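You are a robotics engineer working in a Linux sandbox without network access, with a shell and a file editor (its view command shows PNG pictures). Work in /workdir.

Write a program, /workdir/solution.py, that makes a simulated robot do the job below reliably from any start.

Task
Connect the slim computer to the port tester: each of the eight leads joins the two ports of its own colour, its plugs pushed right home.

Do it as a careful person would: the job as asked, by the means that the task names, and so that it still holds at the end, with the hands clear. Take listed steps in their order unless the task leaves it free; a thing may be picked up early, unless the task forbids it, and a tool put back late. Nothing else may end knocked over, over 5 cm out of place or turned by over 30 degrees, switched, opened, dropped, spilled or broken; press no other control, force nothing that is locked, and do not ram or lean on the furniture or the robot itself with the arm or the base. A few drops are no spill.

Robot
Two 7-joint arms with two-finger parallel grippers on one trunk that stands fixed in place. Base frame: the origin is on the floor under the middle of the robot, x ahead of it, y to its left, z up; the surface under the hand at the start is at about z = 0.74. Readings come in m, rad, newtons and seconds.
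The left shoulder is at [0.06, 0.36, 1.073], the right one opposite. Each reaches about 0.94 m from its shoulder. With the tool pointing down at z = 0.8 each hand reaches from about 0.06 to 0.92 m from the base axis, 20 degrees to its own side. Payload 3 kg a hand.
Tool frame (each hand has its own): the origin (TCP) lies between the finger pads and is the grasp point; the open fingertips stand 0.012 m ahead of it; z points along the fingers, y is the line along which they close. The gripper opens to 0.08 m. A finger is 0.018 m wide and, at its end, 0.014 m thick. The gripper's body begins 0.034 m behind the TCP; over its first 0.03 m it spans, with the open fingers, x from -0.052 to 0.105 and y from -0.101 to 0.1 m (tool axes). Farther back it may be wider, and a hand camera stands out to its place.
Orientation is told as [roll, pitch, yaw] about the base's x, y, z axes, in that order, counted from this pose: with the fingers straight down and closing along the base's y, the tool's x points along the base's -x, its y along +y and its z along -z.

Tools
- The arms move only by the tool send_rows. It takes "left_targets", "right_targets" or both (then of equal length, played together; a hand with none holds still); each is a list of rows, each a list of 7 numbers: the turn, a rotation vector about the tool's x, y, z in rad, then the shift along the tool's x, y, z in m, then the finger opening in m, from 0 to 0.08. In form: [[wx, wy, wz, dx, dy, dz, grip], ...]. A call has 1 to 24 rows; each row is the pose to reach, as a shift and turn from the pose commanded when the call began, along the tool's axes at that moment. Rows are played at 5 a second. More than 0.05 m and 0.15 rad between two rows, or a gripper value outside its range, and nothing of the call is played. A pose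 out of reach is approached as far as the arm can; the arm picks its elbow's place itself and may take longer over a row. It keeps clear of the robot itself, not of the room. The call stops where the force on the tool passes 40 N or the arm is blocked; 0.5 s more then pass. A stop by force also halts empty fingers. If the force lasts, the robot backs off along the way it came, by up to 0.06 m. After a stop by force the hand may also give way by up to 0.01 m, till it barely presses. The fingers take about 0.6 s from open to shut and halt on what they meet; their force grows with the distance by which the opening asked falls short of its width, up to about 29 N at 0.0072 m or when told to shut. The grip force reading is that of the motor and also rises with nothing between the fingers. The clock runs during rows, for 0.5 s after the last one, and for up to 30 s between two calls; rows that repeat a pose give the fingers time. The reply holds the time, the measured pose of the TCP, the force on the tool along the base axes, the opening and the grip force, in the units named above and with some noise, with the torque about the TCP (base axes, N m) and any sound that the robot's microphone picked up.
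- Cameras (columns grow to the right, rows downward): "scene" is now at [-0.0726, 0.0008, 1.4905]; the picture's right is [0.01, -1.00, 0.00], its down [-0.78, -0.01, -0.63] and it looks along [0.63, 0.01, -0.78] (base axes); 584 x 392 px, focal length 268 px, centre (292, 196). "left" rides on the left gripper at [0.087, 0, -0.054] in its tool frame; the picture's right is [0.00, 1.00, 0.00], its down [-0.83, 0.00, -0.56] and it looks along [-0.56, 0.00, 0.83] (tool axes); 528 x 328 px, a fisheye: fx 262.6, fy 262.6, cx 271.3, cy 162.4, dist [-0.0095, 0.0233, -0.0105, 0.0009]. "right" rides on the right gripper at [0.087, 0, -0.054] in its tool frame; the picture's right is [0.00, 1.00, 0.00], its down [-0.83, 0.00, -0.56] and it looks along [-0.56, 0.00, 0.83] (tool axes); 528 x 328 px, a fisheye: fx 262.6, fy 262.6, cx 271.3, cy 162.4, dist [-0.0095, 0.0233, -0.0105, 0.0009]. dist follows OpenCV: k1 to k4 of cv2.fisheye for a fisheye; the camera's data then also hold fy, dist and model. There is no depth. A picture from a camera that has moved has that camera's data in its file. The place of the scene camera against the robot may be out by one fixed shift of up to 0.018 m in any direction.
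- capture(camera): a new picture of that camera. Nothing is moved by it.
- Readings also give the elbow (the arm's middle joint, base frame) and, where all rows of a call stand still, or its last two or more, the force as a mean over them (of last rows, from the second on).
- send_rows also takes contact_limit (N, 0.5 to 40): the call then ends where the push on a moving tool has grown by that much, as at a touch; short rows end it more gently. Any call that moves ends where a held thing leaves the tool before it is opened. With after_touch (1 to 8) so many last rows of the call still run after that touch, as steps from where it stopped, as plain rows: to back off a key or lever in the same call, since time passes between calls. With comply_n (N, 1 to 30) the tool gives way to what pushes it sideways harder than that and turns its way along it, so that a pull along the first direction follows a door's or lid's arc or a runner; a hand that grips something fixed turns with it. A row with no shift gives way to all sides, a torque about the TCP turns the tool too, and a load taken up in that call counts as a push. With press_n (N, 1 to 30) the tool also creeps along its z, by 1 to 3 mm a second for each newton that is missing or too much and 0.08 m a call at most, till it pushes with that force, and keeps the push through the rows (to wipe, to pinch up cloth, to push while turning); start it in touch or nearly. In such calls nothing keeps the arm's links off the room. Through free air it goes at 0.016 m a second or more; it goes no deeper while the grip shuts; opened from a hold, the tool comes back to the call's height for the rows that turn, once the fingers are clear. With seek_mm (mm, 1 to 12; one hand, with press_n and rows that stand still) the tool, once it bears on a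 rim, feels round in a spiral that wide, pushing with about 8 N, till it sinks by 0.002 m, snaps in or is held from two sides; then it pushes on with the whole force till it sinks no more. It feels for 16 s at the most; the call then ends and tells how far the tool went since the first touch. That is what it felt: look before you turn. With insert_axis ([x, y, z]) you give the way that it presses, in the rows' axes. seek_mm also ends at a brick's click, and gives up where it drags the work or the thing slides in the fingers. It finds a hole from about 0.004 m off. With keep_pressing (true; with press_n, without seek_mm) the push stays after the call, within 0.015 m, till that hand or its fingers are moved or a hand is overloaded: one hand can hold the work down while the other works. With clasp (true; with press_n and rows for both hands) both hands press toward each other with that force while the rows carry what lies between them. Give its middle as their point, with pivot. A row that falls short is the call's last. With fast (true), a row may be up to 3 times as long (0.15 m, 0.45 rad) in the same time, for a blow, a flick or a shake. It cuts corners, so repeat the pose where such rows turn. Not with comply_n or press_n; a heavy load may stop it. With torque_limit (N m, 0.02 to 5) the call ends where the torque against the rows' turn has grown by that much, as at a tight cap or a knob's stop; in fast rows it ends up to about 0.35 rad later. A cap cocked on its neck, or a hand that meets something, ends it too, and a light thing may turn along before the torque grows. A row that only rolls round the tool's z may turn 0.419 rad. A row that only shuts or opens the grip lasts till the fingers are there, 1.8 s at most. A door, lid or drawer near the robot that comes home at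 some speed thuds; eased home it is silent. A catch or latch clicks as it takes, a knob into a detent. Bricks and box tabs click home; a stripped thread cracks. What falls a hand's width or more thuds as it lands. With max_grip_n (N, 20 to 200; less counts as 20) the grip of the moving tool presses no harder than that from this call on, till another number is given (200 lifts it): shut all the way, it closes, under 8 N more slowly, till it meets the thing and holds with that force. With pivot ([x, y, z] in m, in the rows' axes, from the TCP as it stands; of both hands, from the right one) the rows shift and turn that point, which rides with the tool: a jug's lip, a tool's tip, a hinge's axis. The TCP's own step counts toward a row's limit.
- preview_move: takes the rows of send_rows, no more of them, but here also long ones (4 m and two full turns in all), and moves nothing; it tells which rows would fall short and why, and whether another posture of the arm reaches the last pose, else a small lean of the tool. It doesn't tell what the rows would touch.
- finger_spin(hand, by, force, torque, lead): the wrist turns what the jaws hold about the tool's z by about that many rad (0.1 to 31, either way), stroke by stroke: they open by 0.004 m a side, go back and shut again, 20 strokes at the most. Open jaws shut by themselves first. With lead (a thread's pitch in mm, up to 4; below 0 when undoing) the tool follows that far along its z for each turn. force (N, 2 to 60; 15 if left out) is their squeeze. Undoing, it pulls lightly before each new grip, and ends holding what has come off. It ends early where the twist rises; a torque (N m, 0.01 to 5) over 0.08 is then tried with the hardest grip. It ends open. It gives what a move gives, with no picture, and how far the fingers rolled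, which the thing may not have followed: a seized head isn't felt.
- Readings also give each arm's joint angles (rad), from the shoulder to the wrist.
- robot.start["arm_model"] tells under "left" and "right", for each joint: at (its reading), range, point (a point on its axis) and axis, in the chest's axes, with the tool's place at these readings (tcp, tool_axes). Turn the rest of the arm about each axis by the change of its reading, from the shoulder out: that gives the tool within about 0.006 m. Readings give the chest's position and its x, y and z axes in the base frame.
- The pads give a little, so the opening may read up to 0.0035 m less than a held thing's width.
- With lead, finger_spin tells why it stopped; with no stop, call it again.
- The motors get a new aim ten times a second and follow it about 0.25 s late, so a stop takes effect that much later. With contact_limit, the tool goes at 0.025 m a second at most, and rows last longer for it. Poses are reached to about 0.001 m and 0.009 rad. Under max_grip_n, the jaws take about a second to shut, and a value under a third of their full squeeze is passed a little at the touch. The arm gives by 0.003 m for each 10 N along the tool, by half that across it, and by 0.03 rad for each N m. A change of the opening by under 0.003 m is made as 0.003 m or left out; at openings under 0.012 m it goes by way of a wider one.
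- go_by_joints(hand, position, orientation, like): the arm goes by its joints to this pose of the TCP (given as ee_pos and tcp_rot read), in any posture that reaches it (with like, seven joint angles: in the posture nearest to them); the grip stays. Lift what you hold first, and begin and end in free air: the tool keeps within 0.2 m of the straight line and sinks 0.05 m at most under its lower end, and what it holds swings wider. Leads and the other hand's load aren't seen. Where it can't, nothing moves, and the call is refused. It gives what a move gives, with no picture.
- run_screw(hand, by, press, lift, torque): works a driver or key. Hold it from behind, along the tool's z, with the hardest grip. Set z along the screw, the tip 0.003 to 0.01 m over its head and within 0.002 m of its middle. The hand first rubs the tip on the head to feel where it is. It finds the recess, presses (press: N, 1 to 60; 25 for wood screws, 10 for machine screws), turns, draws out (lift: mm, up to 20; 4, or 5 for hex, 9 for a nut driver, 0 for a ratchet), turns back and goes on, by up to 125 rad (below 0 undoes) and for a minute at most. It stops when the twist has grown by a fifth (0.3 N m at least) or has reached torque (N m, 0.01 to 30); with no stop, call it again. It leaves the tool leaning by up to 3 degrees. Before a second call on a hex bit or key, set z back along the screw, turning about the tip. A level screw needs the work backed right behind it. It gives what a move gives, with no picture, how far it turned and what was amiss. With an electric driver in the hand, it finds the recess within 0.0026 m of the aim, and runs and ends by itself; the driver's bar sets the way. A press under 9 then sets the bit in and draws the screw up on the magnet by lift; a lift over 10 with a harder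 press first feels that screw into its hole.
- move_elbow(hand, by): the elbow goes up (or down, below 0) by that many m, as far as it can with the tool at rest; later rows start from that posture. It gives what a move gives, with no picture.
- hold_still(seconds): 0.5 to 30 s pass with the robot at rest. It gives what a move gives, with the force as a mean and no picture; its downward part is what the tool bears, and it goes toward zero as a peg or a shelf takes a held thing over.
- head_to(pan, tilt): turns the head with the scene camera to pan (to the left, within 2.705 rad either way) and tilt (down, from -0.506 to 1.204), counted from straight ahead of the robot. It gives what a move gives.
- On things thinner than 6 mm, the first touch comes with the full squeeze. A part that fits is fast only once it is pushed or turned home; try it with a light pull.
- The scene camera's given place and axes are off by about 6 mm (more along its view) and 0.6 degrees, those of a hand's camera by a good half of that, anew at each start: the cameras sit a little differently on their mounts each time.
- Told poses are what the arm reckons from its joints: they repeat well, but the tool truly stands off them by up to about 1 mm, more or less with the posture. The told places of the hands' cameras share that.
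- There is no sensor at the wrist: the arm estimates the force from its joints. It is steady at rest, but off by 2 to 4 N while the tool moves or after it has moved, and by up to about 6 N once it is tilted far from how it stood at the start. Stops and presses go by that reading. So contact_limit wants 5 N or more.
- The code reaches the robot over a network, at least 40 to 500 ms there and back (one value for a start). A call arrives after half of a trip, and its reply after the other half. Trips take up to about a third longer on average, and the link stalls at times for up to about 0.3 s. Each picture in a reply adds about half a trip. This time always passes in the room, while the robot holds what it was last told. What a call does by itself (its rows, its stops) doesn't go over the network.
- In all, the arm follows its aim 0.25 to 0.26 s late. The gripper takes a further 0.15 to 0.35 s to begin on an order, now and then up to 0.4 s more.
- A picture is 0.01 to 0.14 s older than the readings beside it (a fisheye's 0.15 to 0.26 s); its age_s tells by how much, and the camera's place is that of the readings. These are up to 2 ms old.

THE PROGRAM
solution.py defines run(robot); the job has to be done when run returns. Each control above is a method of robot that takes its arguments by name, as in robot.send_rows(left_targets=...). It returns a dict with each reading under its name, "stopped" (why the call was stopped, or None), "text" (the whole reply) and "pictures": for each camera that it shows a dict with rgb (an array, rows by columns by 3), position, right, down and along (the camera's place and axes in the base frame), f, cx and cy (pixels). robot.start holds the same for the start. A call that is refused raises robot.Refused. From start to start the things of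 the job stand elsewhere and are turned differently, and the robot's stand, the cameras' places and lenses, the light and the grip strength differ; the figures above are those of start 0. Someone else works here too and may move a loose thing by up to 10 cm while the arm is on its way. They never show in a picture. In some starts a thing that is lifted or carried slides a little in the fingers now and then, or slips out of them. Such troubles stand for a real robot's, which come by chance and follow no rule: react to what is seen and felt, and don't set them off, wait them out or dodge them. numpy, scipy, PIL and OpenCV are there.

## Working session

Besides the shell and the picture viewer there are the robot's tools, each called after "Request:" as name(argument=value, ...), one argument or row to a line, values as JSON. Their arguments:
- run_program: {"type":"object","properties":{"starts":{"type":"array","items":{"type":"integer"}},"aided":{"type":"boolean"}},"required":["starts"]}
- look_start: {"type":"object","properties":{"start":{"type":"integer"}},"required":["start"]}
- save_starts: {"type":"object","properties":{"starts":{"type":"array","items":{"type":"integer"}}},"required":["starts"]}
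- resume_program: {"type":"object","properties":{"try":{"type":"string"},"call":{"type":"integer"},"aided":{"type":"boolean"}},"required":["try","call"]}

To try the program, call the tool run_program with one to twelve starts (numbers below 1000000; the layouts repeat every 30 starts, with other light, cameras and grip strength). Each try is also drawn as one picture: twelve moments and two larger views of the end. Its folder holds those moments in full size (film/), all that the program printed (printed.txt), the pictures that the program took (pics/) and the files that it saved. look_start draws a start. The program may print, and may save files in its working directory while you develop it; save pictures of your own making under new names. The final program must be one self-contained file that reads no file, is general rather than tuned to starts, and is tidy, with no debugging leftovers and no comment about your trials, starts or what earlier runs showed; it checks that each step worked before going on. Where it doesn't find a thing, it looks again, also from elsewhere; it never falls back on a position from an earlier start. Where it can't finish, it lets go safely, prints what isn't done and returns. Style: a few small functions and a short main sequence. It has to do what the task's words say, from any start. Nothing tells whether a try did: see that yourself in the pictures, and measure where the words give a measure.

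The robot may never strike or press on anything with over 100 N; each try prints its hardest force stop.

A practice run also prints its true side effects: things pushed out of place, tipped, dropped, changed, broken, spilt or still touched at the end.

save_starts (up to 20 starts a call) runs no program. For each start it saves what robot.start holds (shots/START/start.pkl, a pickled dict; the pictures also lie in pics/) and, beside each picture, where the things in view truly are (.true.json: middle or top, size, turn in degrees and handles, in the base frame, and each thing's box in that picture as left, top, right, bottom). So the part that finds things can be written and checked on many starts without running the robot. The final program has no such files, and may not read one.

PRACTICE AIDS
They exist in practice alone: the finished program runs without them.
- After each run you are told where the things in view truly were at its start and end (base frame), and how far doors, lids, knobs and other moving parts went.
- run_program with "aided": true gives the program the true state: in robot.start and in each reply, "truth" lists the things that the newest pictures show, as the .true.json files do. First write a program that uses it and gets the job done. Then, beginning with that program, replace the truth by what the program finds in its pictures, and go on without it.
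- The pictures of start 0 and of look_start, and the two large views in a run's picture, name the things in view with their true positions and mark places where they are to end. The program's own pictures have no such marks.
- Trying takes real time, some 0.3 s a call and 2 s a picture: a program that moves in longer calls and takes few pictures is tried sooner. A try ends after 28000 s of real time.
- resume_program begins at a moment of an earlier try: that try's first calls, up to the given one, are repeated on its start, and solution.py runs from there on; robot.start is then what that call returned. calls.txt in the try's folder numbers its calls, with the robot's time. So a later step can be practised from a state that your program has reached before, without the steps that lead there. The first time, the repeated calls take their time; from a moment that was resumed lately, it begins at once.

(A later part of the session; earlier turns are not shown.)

```bash
cd /workdir/dev; wc -l p*.py; cat p1_core.py p2_box.py
```

```text
  179 p1_core.py
  114 p2_box.py
  222 p3_plug.py
  228 p4_hand.py
  108 p5_look.py
  136 p6_ways.py
  280 p7_handle.py
  157 p8_main.py
   13 plans.py
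 1437 total
"""Join a computer and a port tester with eight colour-coded leads.

Lengths are in metres and poses are 4 x 4 matrices in the base frame. A box's frame lies in
the middle of its row of ports, x into the box and z up. A plug's frame lies on its shoulder
(where the body meets the metal tip), x toward the tip: when it is home, it is the port's frame.
"""
from collections import Counter, namedtuple
from contextlib import suppress

import cv2
import numpy as np
from scipy.ndimage import gaussian_filter1d, percentile_filter
from scipy.optimize import linear_sum_assignment
from scipy.sparse.csgraph import dijkstra
from scipy.spatial import cKDTree
from scipy.spatial.transform import Rotation

TABLE, ROOM = 0.74, 0.44
PORT_HEIGHT, PORT_PITCH = 0.042, 0.03
BOX_WIDTH, BOX_DEPTH, TOP = 0.266, 0.16, 0.0301
PATCH_SIDE, PATCH_LOW, PATCH_HIGH, TAG_NEAR, TAG_FAR = 0.0136, -0.014, 0.023, 0.0032, 0.0223
RELIEF_WIDTH, CABLE, LEAD, SAG, TAUT = 0.006, 0.004, 0.56, 1.1e-4, 7
FINGER_THICK, FINGER_WIDE, FINGER_TIP, OPEN = 0.014, 0.018, 0.012, 0.08

Kind = namedtuple("Kind", "tint width height body tip round")
KINDS = {
    "black": Kind((0.34, 0.33, 0.33), 0.012, 0.012, 0.030, 0.010, True),
    "red": Kind((1.34, 0.42, 0.38), 0.020, 0.011, 0.028, 0.009, False),
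    "blue": Kind((0.38, 0.63, 1.23), 0.016, 0.009, 0.028, 0.009, False),
    "white": Kind((1.55, 1.49, 1.41), 0.016, 0.009, 0.028, 0.009, False),
    "yellow": Kind((1.62, 1.32, 0.31), 0.015, 0.013, 0.026, 0.014, False),
    "green": Kind((0.58, 1.16, 0.52), 0.010, 0.010, 0.026, 0.014, True),
    "pink": Kind((1.52, 0.98, 1.14), 0.010, 0.010, 0.026, 0.014, True),
    "orange": Kind((1.53, 0.80, 0.32), 0.010, 0.010, 0.026, 0.014, True),
}
COLOURS = list(KINDS)
FINGERS_DOWN = np.diag([-1.0, 1.0, -1.0, 1.0])


# ---------------------------------------------------------------- geometry

def pose(x=0.0, y=0.0, z=0.0, roll=0.0, pitch=0.0, yaw=0.0):
    m = np.eye(4)
    m[:3, :3] = Rotation.from_euler("xyz", [roll, pitch, yaw]).as_matrix()
    m[:3, 3] = x, y, z
    return m


def twist(change):
    """The pose of a shift (three numbers) and a rotation vector (three more)."""
    m = np.eye(4)
    m[:3, :3] = cv2.Rodrigues(np.array(change[3:], float))[0]
    m[:3, 3] = change[:3]
    return m


def between(a, b):
    """The shift and rotation vector that lead from pose a to pose b, in a's axes."""
    m = np.linalg.inv(a) @ b
    return np.r_[m[:3, 3], Rotation.from_matrix(m[:3, :3]).as_rotvec()]


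def place(frame, points):
    return np.asarray(points, float) @ frame[:3, :3].T + frame[:3, 3]


def local(frame, points):
    return (np.asarray(points, float) - frame[:3, 3]) @ frame[:3, :3]


def angles(frame):
    return Rotation.from_matrix(frame[:3, :3]).as_euler("xyz")


def heading(frame):
    return np.arctan2(frame[1, 0], frame[0, 0])


def level(frame):
    return pose(*frame[:3, 3], yaw=heading(frame))


def raised(frame, height):
    return pose(z=height) @ frame


def apart(a, b):
    """The distance of two frames along the table."""
    return np.linalg.norm(a[:2, 3] - b[:2, 3])


def grid(xs, ys, zs):
    return np.stack(np.meshgrid(xs, ys, zs, indexing="ij"), -1).reshape(-1, 3)


def solve(misfit, spread, start=None, rounds=4):
    """Robust least squares for parameters that are expected within +-spread of zero."""
    spread = np.asarray(spread, float)
    x = np.zeros(len(spread)) if start is None else start / spread
    for _ in range(rounds):
        r = misfit(x * spread)
        slope = np.stack([(misfit((x + e) * spread) - r) * 1e3 for e in np.eye(len(x)) * 1e-3], 1)
        weighted = slope / (1 + (r / 2) ** 2)[:, None]
        x = x - np.linalg.solve(slope.T @ weighted + np.eye(len(x)), weighted.T @ r + x)
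    return x * spread


# ---------------------------------------------------------------- pictures

class View:
    """A hand camera's picture; `mount` corrects the told place of the camera."""

    def __init__(self, picture, mount):
        self.lens = picture
        self.rgb = picture["rgb"].astype(np.float32)
        axes = np.array([picture["right"], picture["down"], picture["along"]]).T
        self.told = pose(*picture["position"])
        self.told[:3, :3] = Rotation.from_matrix(axes).as_matrix()
        self.frame = self.told @ twist(mount)
        self.hidden = np.zeros(self.rgb.shape[:2], np.uint8)

    def project(self, points):
        p, k = local(self.frame, points), self.lens["dist"]
        r = np.hypot(p[..., 0], p[..., 1]) + 1e-12
        t = np.arctan2(r, p[..., 2])
        gain = t * np.polyval([k[3], k[2], k[1], k[0], 1], t * t) / r
        focal, centre = [self.lens["f"], self.lens["fy"]], [self.lens["cx"], self.lens["cy"]]
        return p[..., :2] * gain[..., None] * focal + centre

    def shows(self, pixels):
        height, width = self.rgb.shape[:2]
        u, v = pixels[..., 0], pixels[..., 1]
        inside_lens = np.hypot(u - self.lens["cx"], v - self.lens["cy"]) < 1.03 * self.lens["f"]
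        return inside_lens & (u > 2) & (u < width - 3) & (v > 2) & (v < height - 3)

    def hide(self, frame, xs, ys, zs):
        """Mark what a cuboid covers."""
        for low, high in zip(ys[:-1], ys[1:]):
            corners = self.project(place(frame, grid(xs, [low, high], zs)))
            cv2.fillConvexPoly(self.hidden, cv2.convexHull(np.int32(np.round(corners))), 1)

    def sample(self, pixels):
        rows = pixels.reshape(len(pixels), -1, 2).astype(np.float32)
        return cv2.remap(self.rgb, rows, None, cv2.INTER_CUBIC).reshape(*pixels.shape[:-1], 3)

    def colour_at(self, points):
        return self.sample(self.project(points))


def ramp(value, zero, one):
    return np.clip((value - zero) / (one - zero), 0, 1)


def chroma(rgb):
    """Hue and saturation as the angle and length of a complex number."""
    return np.asarray(rgb, np.float32) @ np.exp(2j * np.pi / 3 * np.arange(3)).astype(np.complex64)


def likeness(rgb, grey):
    """How much each pixel looks like each lead's colour, given the table's grey."""
    seen = rgb / grey
    tints = np.array([kind.tint for kind in KINDS.values()], np.float32)
    shade = np.clip(seen.max(-1, keepdims=True) / 0.9, 0.45, 1)
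    share = chroma(seen)[..., None] / chroma(tints) / shade
    like = ramp(abs(np.angle(share)), 0.27, 0.14) * ramp(abs(share), 0.15, 0.75)
    white = np.minimum(KINDS["white"].tint[0], 255 / grey[..., 0]).clip(1.08) - 1
    dull = ramp(abs(chroma(seen)) / (seen.mean(-1) + 0.3), 0.22, 0.14)
    like[..., COLOURS.index("white")] = dull * ramp((seen[..., 0] - 1) / white, 0.25, 0.7)
    like[..., COLOURS.index("black")] = dull * ramp(seen.mean(-1), 0.62, 0.42)
    return like.astype(np.float32)


def table_grey(rgb):
    """The commonest dull colour among the given pixels."""
    rgb = rgb.reshape(-1, 3)
    dull = rgb[(np.ptp(rgb, axis=1) < 0.3 * rgb.max(1)) & (rgb.max(1) > 45)]
    return np.median(dull, 0) if len(dull) else np.full(3, 128, np.float32)


# ---------------------------------------------------------------- the two boxes

SLOTS = np.array([(0, (3.5 - slot) * PORT_PITCH, 0) for slot in range(8)])
ON_PATCH = grid([0], [-0.009, 0.009], [-0.009, 0.008, 0.018])
ON_TAG = grid([0.008, 0.018], [-0.009, 0.009], [TOP])
OFF_PATCH = np.array([(0, 0, -0.02), (0, 0, 0.027), (0.028, 0, TOP)])
LOOSE_BOX, KNOWN_BOX = [3e-3, 3e-3, 3e-3, 5e-3, 5e-3, 0.02], [3e-3, 3e-3, 1e-3, 3e-3, 1e-3, 0.02]
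BOX_VIEWS = [(-0.05, 0, 0.13), (-0.03, 0, 0.06), (-0.06, -0.02, 0.07, 0, 0, 0.7), (-0.06, 0.02, 0.07, 0, 0, -0.7),
             (-0.05, 0, 0.09, 0, -0.4), (-0.06, 0, 0.09, 0.45, -0.1), (-0.06, 0, 0.09, -0.45, -0.1)]


def spot_box(view, near, wide=False):
    """The frame of the row of eight coloured patches near a frame, and how many it matched."""
    grey = table_grey(view.rgb[20:200])
    like = np.delete(likeness(view.rgb, grey), COLOURS.index("white"), -1)
    like = cv2.GaussianBlur(like, (0, 0), 1.5)
    marks = SLOTS[:, None] + np.vstack([ON_PATCH, ON_TAG, OFF_PATCH])
    weights = np.r_[np.full(10, 1 / 10), np.full(3, -1 / 5)].astype(np.float32)
    for reach, turn, count in [(0.16, 0.28, 73)] * wide + [(0.016, 0.09, 13), (0.004, 0.02, 7)]:
        shifts = grid(np.linspace(-reach, reach, count), np.linspace(-reach, reach, count // 2 + 1), [0])
        best = (-np.inf, near)
        for yaw in np.linspace(-turn, turn, 9):
            frame = near @ pose(yaw=yaw)
            pixels = view.project(place(frame, shifts[:, None, None] + marks))
            u, v = (np.where(view.shows(pixels), pixels[..., i] + 0.5, 0).astype(int) for i in (0, 1))
            score = np.einsum("nspc,p->nsc", like[v, u], weights).max(1).sum(1)
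            if score.max() > best[0]:
                best = (score.max(), frame @ pose(*shifts[score.argmax()]))
        near = best[1]
    return near, best[0]


def patch_rims():
    """Points on the borders of the patches on a box's face and top, each with its way out, its way along and a point inside."""
    rims = []
    for corner, up, length in ((np.array([0, 0, PATCH_LOW]), np.array([0, 0, 1]), PATCH_HIGH - PATCH_LOW),
                               (np.array([TAG_NEAR, 0, TOP]), np.array([1, 0, 0]), TAG_FAR - TAG_NEAR)):
        left, inside = np.array([0, 1, 0]), corner + up * (length - 0.006)
        for side in (1, -1):
            rims += [(corner + side * PATCH_SIDE * left + at * up, side * left, up, inside) for at in np.arange(0.003, length - 0.002, 0.006)]
            rims += [(corner + (side > 0) * length * up + at * left, side * up, left, inside) for at in np.linspace(-0.01, 0.01, 5)]
    return (np.array(rims) + SLOTS[:, None, None] * [[1], [0], [0], [1]]).reshape(-1, 4, 3).transpose(1, 0, 2)


def patch_edges(view, box, reach):
    """Points on the patches' borders (box frame), with the pixel and the normal seen for each."""
    points, outward, along, inside = patch_rims()
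    rays, pixels = local(box, view.frame[:3, 3]) - points, view.project(place(box, points))
    facing = abs((rays * np.cross(outward, along)).sum(1)) > 0.15 * np.linalg.norm(rays, axis=1)
    along = view.project(place(box, points + 1e-3 * along)) - pixels
    normals = along[:, ::-1] * (1, -1) / np.linalg.norm(along, axis=1, keepdims=True)
    normals *= np.sign(((view.project(place(box, points + 1e-3 * outward)) - pixels) * normals).sum(1))[:, None]
    inside = np.median(view.colour_at(place(box, inside[:, None] + grid([0], [-0.008, 0, 0.008], [0]))), 1)
    steps = np.arange(-reach - 2, reach + 2.1, 0.25)
    profile = view.sample(pixels[:, None] + steps[:, None] * normals[:, None])
    unlike = np.linalg.norm(profile - inside[:, None], axis=2)
    rise = gaussian_filter1d(unlike, 2.5, order=1)
    leaves_patch = unlike[:, :-16] < 0.45 * unlike[:, 16:]
    peak = (rise[:, 8:-8] * leaves_patch * np.exp(-(steps[8:-8] / reach) ** 2)).argmax(1) + 8
    before, top, after = (rise[np.arange(len(peak)), peak + i] for i in (-1, 0, 1))
    offset = steps[peak] + 0.125 * (before - after) / np.minimum(before - 2 * top + after, -1e-6)
    good = facing & view.shows(pixels) & (top > 1.2) & (top >= np.maximum(before, after)) & (abs(offset) < reach)
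    return points[good], (pixels + offset[:, None] * normals)[good], normals[good]


def edge_misfit(view, box, edges):
    points, pixels, normals = edges
    return ((view.project(place(box, points)) - pixels) * normals).sum(1) / 0.25


def fit_box(view, box, spread):
    """The box's frame fitted to one view, and how many edge points bear it out."""
    for reach in (6, 3, 2):
        edges = patch_edges(view, box, reach)
        box = box @ twist(solve(lambda x: edge_misfit(view, box @ twist(x), edges) * 2 / reach, spread))
    return box, int((abs(edge_misfit(view, box, edges)) < 2.5).sum())


def calibrate(views, boxes):
    """The camera's mount and the box's frame that agree with all the views of it."""
    edges = [patch_edges(view, box, 2) for view, box in zip(views, boxes)]
    guess = pose(*boxes[0][:2, 3], TABLE + PORT_HEIGHT, yaw=heading(boxes[0]))

    def misfit(x):
        for view in views:
            view.frame = view.told @ twist(x[:6])
        return np.concatenate([edge_misfit(v, guess @ twist(x[6:]), e) for v, e in zip(views, edges)])

    x = None
    for noise in (60, 20, 6):
        x = solve(lambda x: misfit(x) / noise, [4e-3, 4e-3, 4e-3] + [7e-3] * 3 + [0.01, 0.01, 3e-3, 0.01, 0.02, 0.05], x)
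    return x[:6], guess @ twist(x[6:]), np.median(abs(misfit(x))) * 0.25


def port_likeness(view, box):
    """How much the patches of each port look like each colour."""
    rgb = view.colour_at(place(box, SLOTS[:, None] + np.vstack([ON_PATCH, ON_TAG])))
    return likeness(rgb, table_grey(view.rgb[20:200])).mean(1)


def port_colours(view, box):
    return [COLOURS[i] for i in linear_sum_assignment(-port_likeness(view, box))[1]]


def agreement(view, box, order):
    """How well each port shows its colour, from 0 to 1."""
    return port_likeness(view, box)[range(8), [COLOURS.index(colour) for colour in order]]


def locate_box(view, near, order=None, wide=False):
    """The box's frame and its support, from a rough frame. Colours and edges settle which port is which."""
    near = spot_box(view, near, wide)[0]
    fits = [fit_box(view, near @ pose(y=slots * PORT_PITCH), LOOSE_BOX) for slots in range(-2, 3)]
    return max(fits, key=lambda fit: agreement(view, fit[0], order or port_colours(view, fit[0])).sum() + fit[1] / 50)
```

```bash
cd /workdir/dev; cat p3_plug.py p4_hand.py
```

```text
# ---------------------------------------------------------------- the leads

Plug = namedtuple("Plug", "colour frame score")
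CLEAR = 1.15


class Plan:
    """The table from straight above, each spot from the nearest view: what colour of lead lies where."""

    def __init__(self, views, edge, frame, xs, ys, step):
        self.frame = pose(*frame[:2, 3], TABLE + 0.007, yaw=heading(frame))
        self.step, self.corner = step, np.array([xs[0], ys[0]])
        xs, ys = np.arange(*xs, step), np.arange(*ys, step)
        self.points = place(self.frame, grid(xs, ys, [0])).reshape(len(xs), -1, 3)
        self.on_table = local(edge, self.points)[..., 0] > 0.001
        self.rgb = np.zeros(self.points.shape, np.float32); self.sum = 1e-30  # dbg
        likes, nearness = zip(*map(self.redraw, views))
        self.seen = np.float32(sum(nearness) > 0)
        self.like = sum(like * near[..., None] for like, near in zip(likes, nearness)) / (sum(nearness) + 1e-30)[..., None]
        disc = cv2.getStructuringElement(cv2.MORPH_ELLIPSE, (round(0.007 / step),) * 2)
        self.thick = cv2.morphologyEx(self.like, cv2.MORPH_OPEN, disc)

    def redraw(self, view):
        pixels = view.project(self.points)
        seen = view.shows(pixels) & self.on_table
        u, v = pixels[seen].T.astype(int)
        seen[seen] = view.hidden[v, u] == 0
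        rgb = np.clip(view.sample(pixels), 0, 255)
        away = np.linalg.norm(self.points[..., :2] - view.frame[:2, 3], axis=2)
        grey = table_grey(rgb[seen & (away < 0.25)])
        light = np.where(seen & (abs(chroma(rgb / grey)) < 0.06), rgb[..., 0] / grey[0], 1)
        sparse = percentile_filter(light[::8, ::8], 65, 13).clip(0.7, 1.3)
        light = cv2.resize(cv2.blur(sparse, (5, 5)), light.shape[::-1])
        w = (seen * np.exp(-away / 0.015))[..., None]; self.rgb = self.rgb + w * rgb; self.sum = self.sum + w  # dbg
        return likeness(rgb, light[..., None] * grey), np.float32(seen * np.exp(-away / 0.015))

    def cells(self, points):
        return ((local(self.frame, points)[..., 1::-1] - self.corner[::-1]) / self.step).astype(np.float32)

    def mark(self, plug):
        """Enter a plug's metal tip, which has no colour of its own, among the thick things."""
        kind, outline = KINDS[plug.colour], np.zeros(self.seen.shape, np.uint8)
        corners = place(plug.frame, grid([-0.005, kind.tip], np.array([-0.5, 0.5]) * (kind.width - 0.004), [0]))
        cv2.fillConvexPoly(outline, cv2.convexHull(np.int32(self.cells(corners))), 1)
        self.thick[outline > 0, COLOURS.index(plug.colour)] = 1

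    def read(self, layer, points):
        cells = self.cells(points)
        found = cv2.remap(layer, cells.reshape(len(cells), -1, 2), None, cv2.INTER_LINEAR)
        return found.reshape(points.shape[:-1] + layer.shape[2:])

    def foreign(self, layer, colour, points):
        """How much a layer shows of the other colours at these points."""
        return np.delete(self.read(layer, points), COLOURS.index(colour), -1).max(-1)

    def shows(self, plug):
        around = place(plug.frame, grid([-0.025, -0.012, 0.002], [-0.004, 0.004], [0]))
        return self.read(self.seen, around).min() > 0.5


def match_plug(plan, colour, middle):
    """The plug that best explains a thick spot of its colour."""
    kind, layer = KINDS[colour], np.ascontiguousarray(plan.like[..., COLOURS.index(colour)])
    xs, half = np.linspace(-kind.body / 2 + 0.002, kind.body / 2 - 0.002, 6), kind.width / 2
    body = grid(xs, np.linspace(0.002 - half, half - 0.002, 3), [0])
    flanks = grid(xs, [-half - 0.005, half + 0.005], [0])
    ahead = grid(kind.body / 2 + np.array([0.005, 0.012, 0.019]), [-0.003, 0, 0.003], [0])
    onward = np.array([(kind.body / 2 + far * np.cos(t), far * np.sin(t), 0) for far in (0.018, 0.026) for t in np.linspace(-0.7, 0.7, 11)])
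    shoulders = grid(-kind.body / 2 - np.array([0.012, 0.018]), [-0.007, 0.007], [0])
    cable = grid(-kind.body / 2 - np.array([0.008, 0.016, 0.024, 0.032]), [-0.002, 0, 0.002], [0])
    best = Plug(colour, pose(*middle), -1)
    for yaws, reach in ((np.arange(0, 6.28, 0.2), 0.01), (np.linspace(-0.12, 0.12, 9), 0.002)):
        frames = np.array([best.frame @ pose(yaw=yaw) for yaw in yaws])
        shifts = grid(np.linspace(-reach, reach, 9), np.linspace(-0.002, 0.002, 3), [0])

        def found(marks):
            points = np.einsum("fij,spj->fspi", frames[:, :3, :3], shifts[:, None] + marks) + best.frame[:3, 3]
            return plan.read(layer, points)

        trail = found(cable).reshape(len(yaws), -1, 4, 3).max(-1).mean(-1)
        goes_on = found(onward).reshape(len(yaws), -1, 2, 11).max(-1).min(-1)
        score = (found(body).mean(-1) + 0.5 * trail - found(flanks).mean(-1)
                 - 0.6 * found(ahead).mean(-1) - 0.4 * goes_on - 0.5 * found(shoulders).mean(-1))
        i, j = np.unravel_index(score.argmax(), score.shape)
        best = Plug(colour, frames[i] @ pose(*shifts[j]), float(score[i, j]))
    frame = best.frame @ pose(kind.body / 2)
    frame[2, 3] = TABLE + kind.height / 2
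    return best._replace(frame=frame)


def find_plugs(plan, colours):
    plugs, cells = [], round(0.03 / plan.step)
    for colour in colours:
        thick = cv2.GaussianBlur(plan.like[..., COLOURS.index(colour)], (0, 0), 0.004 / plan.step)
        for _ in range(12):
            row, column = np.unravel_index(thick.argmax(), thick.shape)
            if thick[row, column] < 0.45:
                break
            plugs.append(match_plug(plan, colour, plan.points[row, column]))
            cv2.circle(thick, (int(column), int(row)), cells, 0, -1)
    return [plug for plug in plugs if plug.score > 0.6 and plan.shows(plug)]


def trace(plan, colour, start):
    """Points on a lead's cable, and how far along it each lies from a start."""
    like, thick = (layer[..., COLOURS.index(colour)] for layer in (plan.like, plan.thick))
    thin = (cv2.blur(like, (3, 3)) > 0.3) & (cv2.dilate(thick, np.ones((5, 5))) < 0.3)
    points = np.vstack([start[:3, 3], plan.points[::3, ::3][thin[::3, ::3]]])
    tree = cKDTree(points[:, :2])
    along = dijkstra(tree.sparse_distance_matrix(tree, 0.03, output_type="coo_matrix").tocsr(), indices=0)
    return points[np.isfinite(along)], along[np.isfinite(along)]


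def cable_of(plan, plug):
    return trace(plan, plug.colour, plug.frame @ pose(-0.04))


def plug_corners(kind):
    """The corners of a plug's body: a cylinder or a cuboid, with bevelled edges."""
    if kind.round:
        ring = np.exp(1j * np.arange(16) * np.pi / 8) * kind.width / 2
        return np.array([(x, at.real, at.imag) for x in (-0.0003, 0.0003 - kind.body) for at in ring])
    half = np.array([kind.body, kind.width, kind.height]) / 2
    signs = grid(*[[-1, 1]] * 3)
    return (signs[:, None] * (half - 0.0012 * (1 - np.eye(3)))).reshape(-1, 3) - (kind.body / 2, 0, 0)


def plug_tone(rgb, grey, colour):
    """A measure of each pixel that is about one higher on a plug's body than beside it."""
    light = (rgb / grey).mean(-1)
    if colour in ("black", "white"):
        return -1.5 * light.clip(0, 0.8) if colour == "black" else 2 * np.log(light.clip(0.7))
    return likeness(rgb, grey)[..., COLOURS.index(colour)]


def plug_edges(view, plug, reach):
    """Points on the outline of a plug's body (its frame), with the pixel and the normal seen for each."""
    kind = KINDS[plug.colour]
    corners = plug_corners(kind)
    flat = view.project(place(plug.frame, corners))
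    ring = cv2.convexHull(np.float32(flat), returnPoints=False)[:, 0]
    ring = np.r_[ring, ring[0]]
    lengths = np.r_[0, np.linalg.norm(np.diff(flat[ring], axis=0), axis=1).cumsum()]
    marks = np.arange(0.5, 64) / 64 * lengths[-1]
    points = np.stack([np.interp(marks, lengths, corners[ring, i]) for i in range(3)], 1)
    along = np.diff(flat[ring], axis=0)[np.searchsorted(lengths, marks) - 1]
    normals = along[:, ::-1] * (1, -1) / np.linalg.norm(along, axis=1, keepdims=True)
    pixels = view.project(place(plug.frame, points))
    normals *= np.sign(((pixels - flat.mean(0)) * normals).sum(1))[:, None]
    steps = np.arange(-reach, reach + 0.1, 0.25)
    profile = view.sample(pixels[:, None] + steps[:, None] * normals[:, None])
    around = view.colour_at(place(plug.frame, grid(np.linspace(-0.06, 0.03, 12), np.linspace(-0.05, 0.05, 12), [0])))
    fall = np.maximum(-gaussian_filter1d(plug_tone(profile, table_grey(around), plug.colour), 2, order=1, mode="nearest"), 1e-6)
    offset = fall ** 4 @ steps / (fall ** 4).sum(1)
    beside_relief = (points[:, 0] > 0.0013 - kind.body) | (abs(points[:, 1]) > 0.0045)
    good = (fall.max(1) > 0.025) & (abs(offset) < 0.8 * reach) & beside_relief
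    return points[good], (pixels + offset[:, None] * normals)[good], normals[good]


def fit_plug(views, plug):
    """The plug, flat or on its edge, fitted to its outline in several views; its score is the share of the outline found."""
    kind = KINDS[plug.colour]
    guesses = [pose(0.002), pose(-0.004)] + [pose(z=(kind.width - kind.height) / 2, roll=np.pi / 2)] * (not kind.round)
    return max((fit_outline(views, plug._replace(frame=plug.frame @ guess)) for guess in guesses), key=lambda fit: fit.score)


def fit_outline(views, plug):
    spread = [3e-3, 3e-3, 2e-3, 1e-4 if KINDS[plug.colour].round else 0.08, 0.06, 0.1, 0.5]
    guess, change = plug.frame, np.zeros(7)
    for reach in (8, 6, 4, 3):
        edges = [plug_edges(view, plug, reach) for view in views]

        def misfit(x):
            return np.concatenate([edge_misfit(v, guess @ twist(x[:6]), e) + 4 * (x[6] - 0.45) for v, e in zip(views, edges)]) / reach

        change = solve(misfit, spread, change, rounds=3)
        found = (abs(misfit(change)) < 1.5).sum() / 64 / len(views)
        plug = Plug(plug.colour, guess @ twist(change[:6]), found - 0.1 * abs(change[6]))
    return plug


def front_edge(view, plug):
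    """How much higher a held plug's front edge is seen than expected, its slope, and how far it is from straight."""
    kind = KINDS[plug.colour]
    across, heights = np.linspace(-1, 1, 15) * (kind.width / 2 - 0.003), np.arange(-0.007, 0.007, 0.0001)
    crown = np.sqrt(kind.width ** 2 / 4 - across ** 2) if kind.round else np.full(15, kind.height / 2)
    points = grid([-0.0003 if kind.round else -0.0012], across, heights).reshape(15, -1, 3) + crown[:, None, None] * (0, 0, 1)
    rgb = view.colour_at(place(plug.frame, points))
    if plug.colour in ("black", "white"):
        unlike = np.linalg.norm(rgb - np.median(rgb[5:10, 20:45], (0, 1)), axis=2)
    else:
        unlike = -(chroma(rgb) / chroma(kind.tint)).real
    rise = gaussian_filter1d(unlike, 3, order=1).clip(1e-6)
    typical = np.median(rise, 0)
    first = np.argmax(typical > 0.4 * typical.max())
    height = heights[first + typical[first:first + 8].argmax()]
    weight = (rise * np.exp(-((heights - height) / 0.0012) ** 2)) ** 4
    found = weight @ heights / weight.sum(1)
    line = solve(lambda x: (x[0] + x[1] * across - found) / 6e-5, [0.005, 0.3], np.array([height, 0]), rounds=8)
    return *line, np.median(abs(line[0] + line[1] * across - found))


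def port_gap(view, port, colour):
    """How far a plug stands out of its port, by a jack's front edge or a wider body's rear edge; None if it is gone."""
    kind, outs = KINDS[colour], np.arange(-0.002, 0.012, 0.0002)
    across, top, jack = np.linspace(-1, 1, 11) * (kind.width / 2 - 0.001), [kind.height / 2 - 0.002], kind.width < 0.011
    grey = table_grey(view.colour_at(place(port, grid(np.linspace(-0.1, -0.01, 10), np.linspace(-0.05, 0.05, 10), [-PORT_HEIGHT]))))
    body = view.colour_at(place(port, grid(-np.arange(0.012, 0.026, 0.001), across, top)))
    note("   body", colour, round(float(likeness(body, grey)[:, COLOURS.index(colour)].mean()), 2))  # dbg
    if likeness(body, grey)[:, COLOURS.index(colour)].mean() < 0.35:
        return None
    rgb = view.colour_at(place(port, grid(-outs - (0 if jack else kind.body), across, top))).reshape(len(outs), -1, 3)
    rise = gaussian_filter1d(plug_tone(rgb, grey, colour).mean(1), 2, order=1, mode="nearest")
    return outs[rise.argmax() if jack else rise.argmin()]


def on_edge(plug):
    return abs(plug.frame[2, 1]) > 0.7


def standing_height(plug):
    return KINDS[plug.colour].width if on_edge(plug) else KINDS[plug.colour].height
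# ---------------------------------------------------------------- the hands

ARM, WRIST, POSTURE = 0.716, (0.088, 0.207), [-0.7, -0.3, 0.8, 2.3, 0.35, 0.9, -0.3]
HULL = np.vstack([grid([-0.016, 0.016], np.linspace(-0.095, 0.095, 13), [0.033]),
                  grid([-0.025, 0.025], np.linspace(-0.103, 0.103, 13), [0.052]),
                  grid([-0.032, 0.032], np.linspace(-0.103, 0.103, 13), [0.075]),
                  grid([-0.07, -0.05, 0.03, 0.054], [-0.024, 0, 0.024], [0.044]),
                  np.linspace((-0.088, -0.026, 0.044), (-0.108, -0.026, 0.062), 5),
                  np.linspace((-0.088, 0.026, 0.044), (-0.108, 0.026, 0.062), 5),
                  grid([-0.01, 0.01], [-0.027, 0.027], [-0.012, 0.005]), grid([-0.01, 0.01], [-0.04, 0.04], [0.02])])


class Stuck(Exception):
    """The job cannot go on."""


class Hand:
    """One arm with its camera and its box. Its frame has x ahead of the camera and z up the hand."""

    def __init__(self, robot, side):
        self.robot, self.side, self.out = robot, side, 1 if side == "left" else -1
        self.shoulder = pose(*np.add(robot.start["chest position"], robot.start["arm_model"][side]["point"][0]))
        self.other = self.box = self.first_box = self.edge = None
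        self.mount, self.order, self.home = np.zeros(6), [], set()
        self.grip, self.lead, self.held = OPEN, None, None
        self.heard, self.tries, self.tried, self.lies = set(), Counter(), [], {}
        self.read(robot.start)
        self.aim, self.yaw = self.tool, heading(self.tool)

    def read(self, reply):
        self.tool = pose(*reply[f"{self.side}_ee_pos"], *reply[f"{self.side}_tcp_rot"])
        self.force = np.array(reply[f"{self.side}_wrist_force"])
        self.width, self.joints = reply[f"{self.side}_width"], np.array(reply[f"{self.side}_joint angles"])
        self.listen(reply)

    def listen(self, reply):
        """A plug snaps as it goes home and pops as it comes out."""
        sounds = "".join(line for line in reply["text"].splitlines() if line.startswith("heard"))
        self.heard.update(sound for sound in ("snap", "pop") if sound in sounds)

    def bearing(self, frame):
        """The direction from the shoulder to a pose."""
        ahead, aside = frame[:2, 3] - self.shoulder[:2, 3]
        return np.arctan2(aside, ahead)

    def reaches(self, frame, margin=0.005):
        """Whether the arm is long enough for a pose, going by where its wrist would be."""
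        x, y, z = local(frame, self.shoulder[:3, 3])
        return np.hypot(np.hypot(x, y) - WRIST[0], z - WRIST[1]) < ARM - margin

    def leaning(self, frame):
        """The pose, leaning toward the shoulder as far as it must to be within reach."""
        pivot = pose(*frame[:3, 3], yaw=self.bearing(frame))
        leaned = (pivot @ pose(pitch=-lean) @ np.linalg.inv(pivot) @ frame for lean in np.arange(0, 0.6, 0.02))
        return next((option for option in leaned if self.reaches(option, 0)), frame)

    def numbers(self, frame, last_yaw=0.0):
        """A pose as six numbers, with the yaw counted so that the wrist gets there from the last one."""
        roll, pitch, yaw = angles(frame)
        yaws = yaw + 2 * np.pi * np.arange(-1, 2)
        strain = np.maximum(abs(self.out * (yaws - self.bearing(frame)) + 0.6) - 2.9, 0)
        return np.array([*frame[:3, 3], roll, pitch, yaws[np.argmin(abs(yaws - last_yaw) + 12 * strain)]])

    def rows(self, frames):
        changes = [between(self.aim @ FINGERS_DOWN, frame @ FINGERS_DOWN) for frame in frames]
        return [[*map(float, change[3:]), *map(float, change[:3]), float(self.grip)] for change in changes]

    def played(self, frames, reply):
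        """Take in the reply to these poses; tell whether the hand went all the way."""
        self.read(reply)
        short = "out of reach" in reply["text"] and np.linalg.norm(between(frames[-1], self.tool)) > 0.003
        self.aim = self.tool if reply["stopped"] or short else frames[-1]
        self.yaw = np.unwrap([self.yaw, *map(heading, frames), heading(self.aim)])[-1]
        return not (reply["stopped"] or short)

    def go(self, *frames, **how):
        return move({self: frames}, **how)

    def reach(self, goal):
        """Go to a pose in free air and take out what the arm misses it by."""
        arrived = self.go(goal, step=0.02, rest=1)
        miss = between(self.aim, self.tool)
        if arrived and (np.linalg.norm(miss[:3]) > 0.0009 or np.linalg.norm(miss[3:]) > 0.012):
            self.aim = self.aim @ twist(0.7 * miss)
            arrived = self.go(goal, rest=1)
        return arrived

        self.grip = opening
        return self.go(self.aim, rest=3)

    def above(self, height):
        """The present pose, at least so high over the table."""
        return raised(self.aim, max(TABLE + height - self.aim[2, 3], 0))

    def look(self):
        reply = self.robot.capture(camera=self.side)
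        self.listen(reply)
        view = View(reply["pictures"][self.side], self.mount)
        for side in (1, -1):
            span = side * (self.width / 2 + np.array([-0.002, FINGER_THICK + 0.003]))
            view.hide(self.tool, [-0.011, 0.011], span, [-FINGER_TIP - 0.002, 0.01])
            view.hide(self.tool, [-0.011, 0.011], span + side * 0.012, [0.006, 0.04])
        return view

    def port(self, colour):
        return self.box @ pose(*SLOTS[self.order.index(colour)])

    def lead_end(self, colour):
        """Where the cable of a lead ends on this hand's side, as last known."""
        if self.held:
            return self.aim @ pose(-0.02)
        if colour in self.home:
            return self.port(colour) @ pose(-0.06)
        return self.lies.get(colour, self.box @ pose(-0.2)) @ pose(-0.04)

    def pull(self):
        """How hard the lead in hand may be drawn: least when its other end is home, more when it has snagged before."""
        if self.lead in self.other.home:
            return TAUT
        return min(TAUT + 2 * self.tries[self.lead, "snag"], 2 * TAUT) if self.home or self.other.home else 3 * TAUT

    def middle(self):
        """The frame on the table between the two boxes' faces."""
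        return pose(*(self.box[:2, 3] + self.other.box[:2, 3]) / 2, TABLE, yaw=0 if self.edge is None else heading(self.edge))

    def off_shoulder(self, frame, least=0.28):
        """The pose, moved ahead if the arm cannot fold that far."""
        ahead, aside = frame[:2, 3] - self.shoulder[:2, 3]
        return pose(max(np.sqrt(max(least ** 2 - aside ** 2, 0)) - ahead, 0)) @ frame

    def fits(self, frame, margin=0.0):
        """Whether the hand can stand at a pose, clear of the boxes, their plugs and the things at the sides."""
        hull = place(frame, HULL)
        for hand in (self, self.other):
            x, y, z = local(hand.box, hull).T
            if ((x > -0.002 - margin) & (x < BOX_DEPTH) & (abs(y) < BOX_WIDTH / 2 + 0.003 + margin) & (z < TOP + 0.003)).any():
                return False
            for colour in hand.home:
                aside = abs(y - SLOTS[hand.order.index(colour), 1])
                if ((x > -0.034 - margin) & (x < 0) & (aside < 0.016 + margin) & (z < KINDS[colour].height / 2 + 0.001)).any():
                    return False
        within = abs(local(self.middle(), hull)[:, 1]).max() < ROOM + 0.04 - margin
        return within and apart(frame, self.shoulder) > 0.225 + margin and self.reaches(frame, 0.005 + margin)


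def move(routes, step=0.045, rest=0, **limits):
    """Take each hand through its poses, all in step; tell whether they got there."""
    hands = list(routes)
    tracks = {hand: [np.r_[hand.aim[:3, 3], angles(hand.aim)[:2], hand.yaw]] for hand in hands}
    for goals in zip(*routes.values()):
        legs = {hand: hand.numbers(hand.leaning(goal), tracks[hand][-1][5]) - tracks[hand][-1] for hand, goal in zip(hands, goals)}
        count = max(int(max(np.linalg.norm(leg[:3]) / step, abs(leg[3:]).sum() / 0.14)) + 1 for leg in legs.values())
        for hand, leg in legs.items():
            tracks[hand] += [tracks[hand][-1] + leg * (i + 1) / count for i in range(count)]
    tracks = {hand: [pose(*at) for at in track[1:] + track[-1:] * rest] for hand, track in tracks.items()}
    for first in range(0, len(tracks[hands[0]]), 22):
        parts = {hand: track[first:first + 22] for hand, track in tracks.items()}
        reply = hands[0].robot.send_rows(**{f"{h.side}_targets": h.rows(part) for h, part in parts.items()}, **limits)
        if not all([hand.played(part, reply) for hand, part in parts.items()]):
            return False
    return True


def haul(routes, step=0.02):
    """Move with a lead in tow; if it goes taut, stop and give it some slack."""
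    starts = {hand: hand.aim for hand in routes}
    if move(routes, step, contact_limit=max(hand.pull() for hand in routes)):
        return True
    for hand in routes:
        hand.tries[hand.lead, "snag"] += 1
    note("TAUT", *[x for h in routes for x in (h.side, h.numbers(starts[h])[:3].round(3), h.numbers(h.aim).round(3), h.force)])  # dbg
    for h in routes: h.look()  # dbg
    move({hand: [pose(*0.25 * (start - hand.aim)[:3, 3]) @ hand.aim] for hand, start in starts.items()}, step=0.02)
    return False


def parking_spot(hand):
    return pose(0.48, hand.out * 0.5, TABLE + 0.28)


def park(*hands):
    """Take the hands out of the way, and the arms back to their usual posture."""
    move({hand: [hand.above(0.2), parking_spot(hand)] for hand in hands}, step=0.04)
    for hand in hands:
        if abs(hand.joints - POSTURE).max() > 0.9:
            with suppress(hand.robot.Refused):
                position = parking_spot(hand)[:3, 3].tolist()
                hand.read(hand.robot.go_by_joints(hand=hand.side, position=position, orientation=[0, 0, 0], like=POSTURE))
                hand.aim, hand.yaw = hand.tool, heading(hand.tool)


def box_looks(hand):
    return [pose(x, hand.out * y, TABLE + 0.26) for x, y in ((0.55, 0.16), (0.62, 0.1), (0.48, 0.22), (0.66, 0.2))]


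def study_box(hand, first_look):
    """Find the hand's box, read its colours and calibrate the camera on it."""
    hand.go(first_look, rest=2)
    box, score = spot_box(hand.look(), pose(*first_look[:2, 3] + (0.12, 0), TABLE + PORT_HEIGHT), wide=True)
    if score < 3 or hand.out * box[1, 3] < 0:
        return False
    views, boxes, order = [], [], None
    for stand in BOX_VIEWS:
        hand.go(level(box) @ pose(*stand), rest=2)
        views.append(hand.look())
        boxes.append(locate_box(views[-1], boxes[0] if boxes else box, order)[0])
        box = pose(*boxes[0][:2, 3], TABLE + PORT_HEIGHT, yaw=heading(boxes[0]))
        order = port_colours(views[0], boxes[0])
    hand.go(hand.above(0.2))
    mount, box, error = calibrate(views, boxes)
    note(hand.side, round(score, 1), "".join(c[:3] for c in order), np.round(mount * 1000, 1), hand.numbers(box), round(error, 2), np.max([agreement(v, box, order) for v in views], 0).round(1))  # dbg
    if error < 0.45 and agreement(views[0], box, order).mean() > 0.6 and abs(box[2, 3] - TABLE - PORT_HEIGHT) < 0.016:
        hand.mount, hand.box, hand.first_box, hand.order = mount, box, box, order
    return hand.box is not None


def follow_box(hand, view):
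    """Bring the box's frame up to date, searching ever wider; tell whether the view shows the box."""
    box, support = fit_box(view, hand.box, KNOWN_BOX)
    for yaw, enough in ((0, 90), (0.55, 45), (-0.55, 45)):
        if support < enough or agreement(view, box, hand.order).mean() < 0.3:
            box, support = locate_box(view, hand.box @ pose(yaw=yaw), hand.order, wide=True)
    note("box", hand.side, support, np.round(between(hand.box, box) * 1000, 1), round(float(agreement(view, box, hand.order).mean()), 2))  # dbg
    if support < 45 or agreement(view, box, hand.order).mean() < 0.3:
        return False
    hand.box = box
    return True
```

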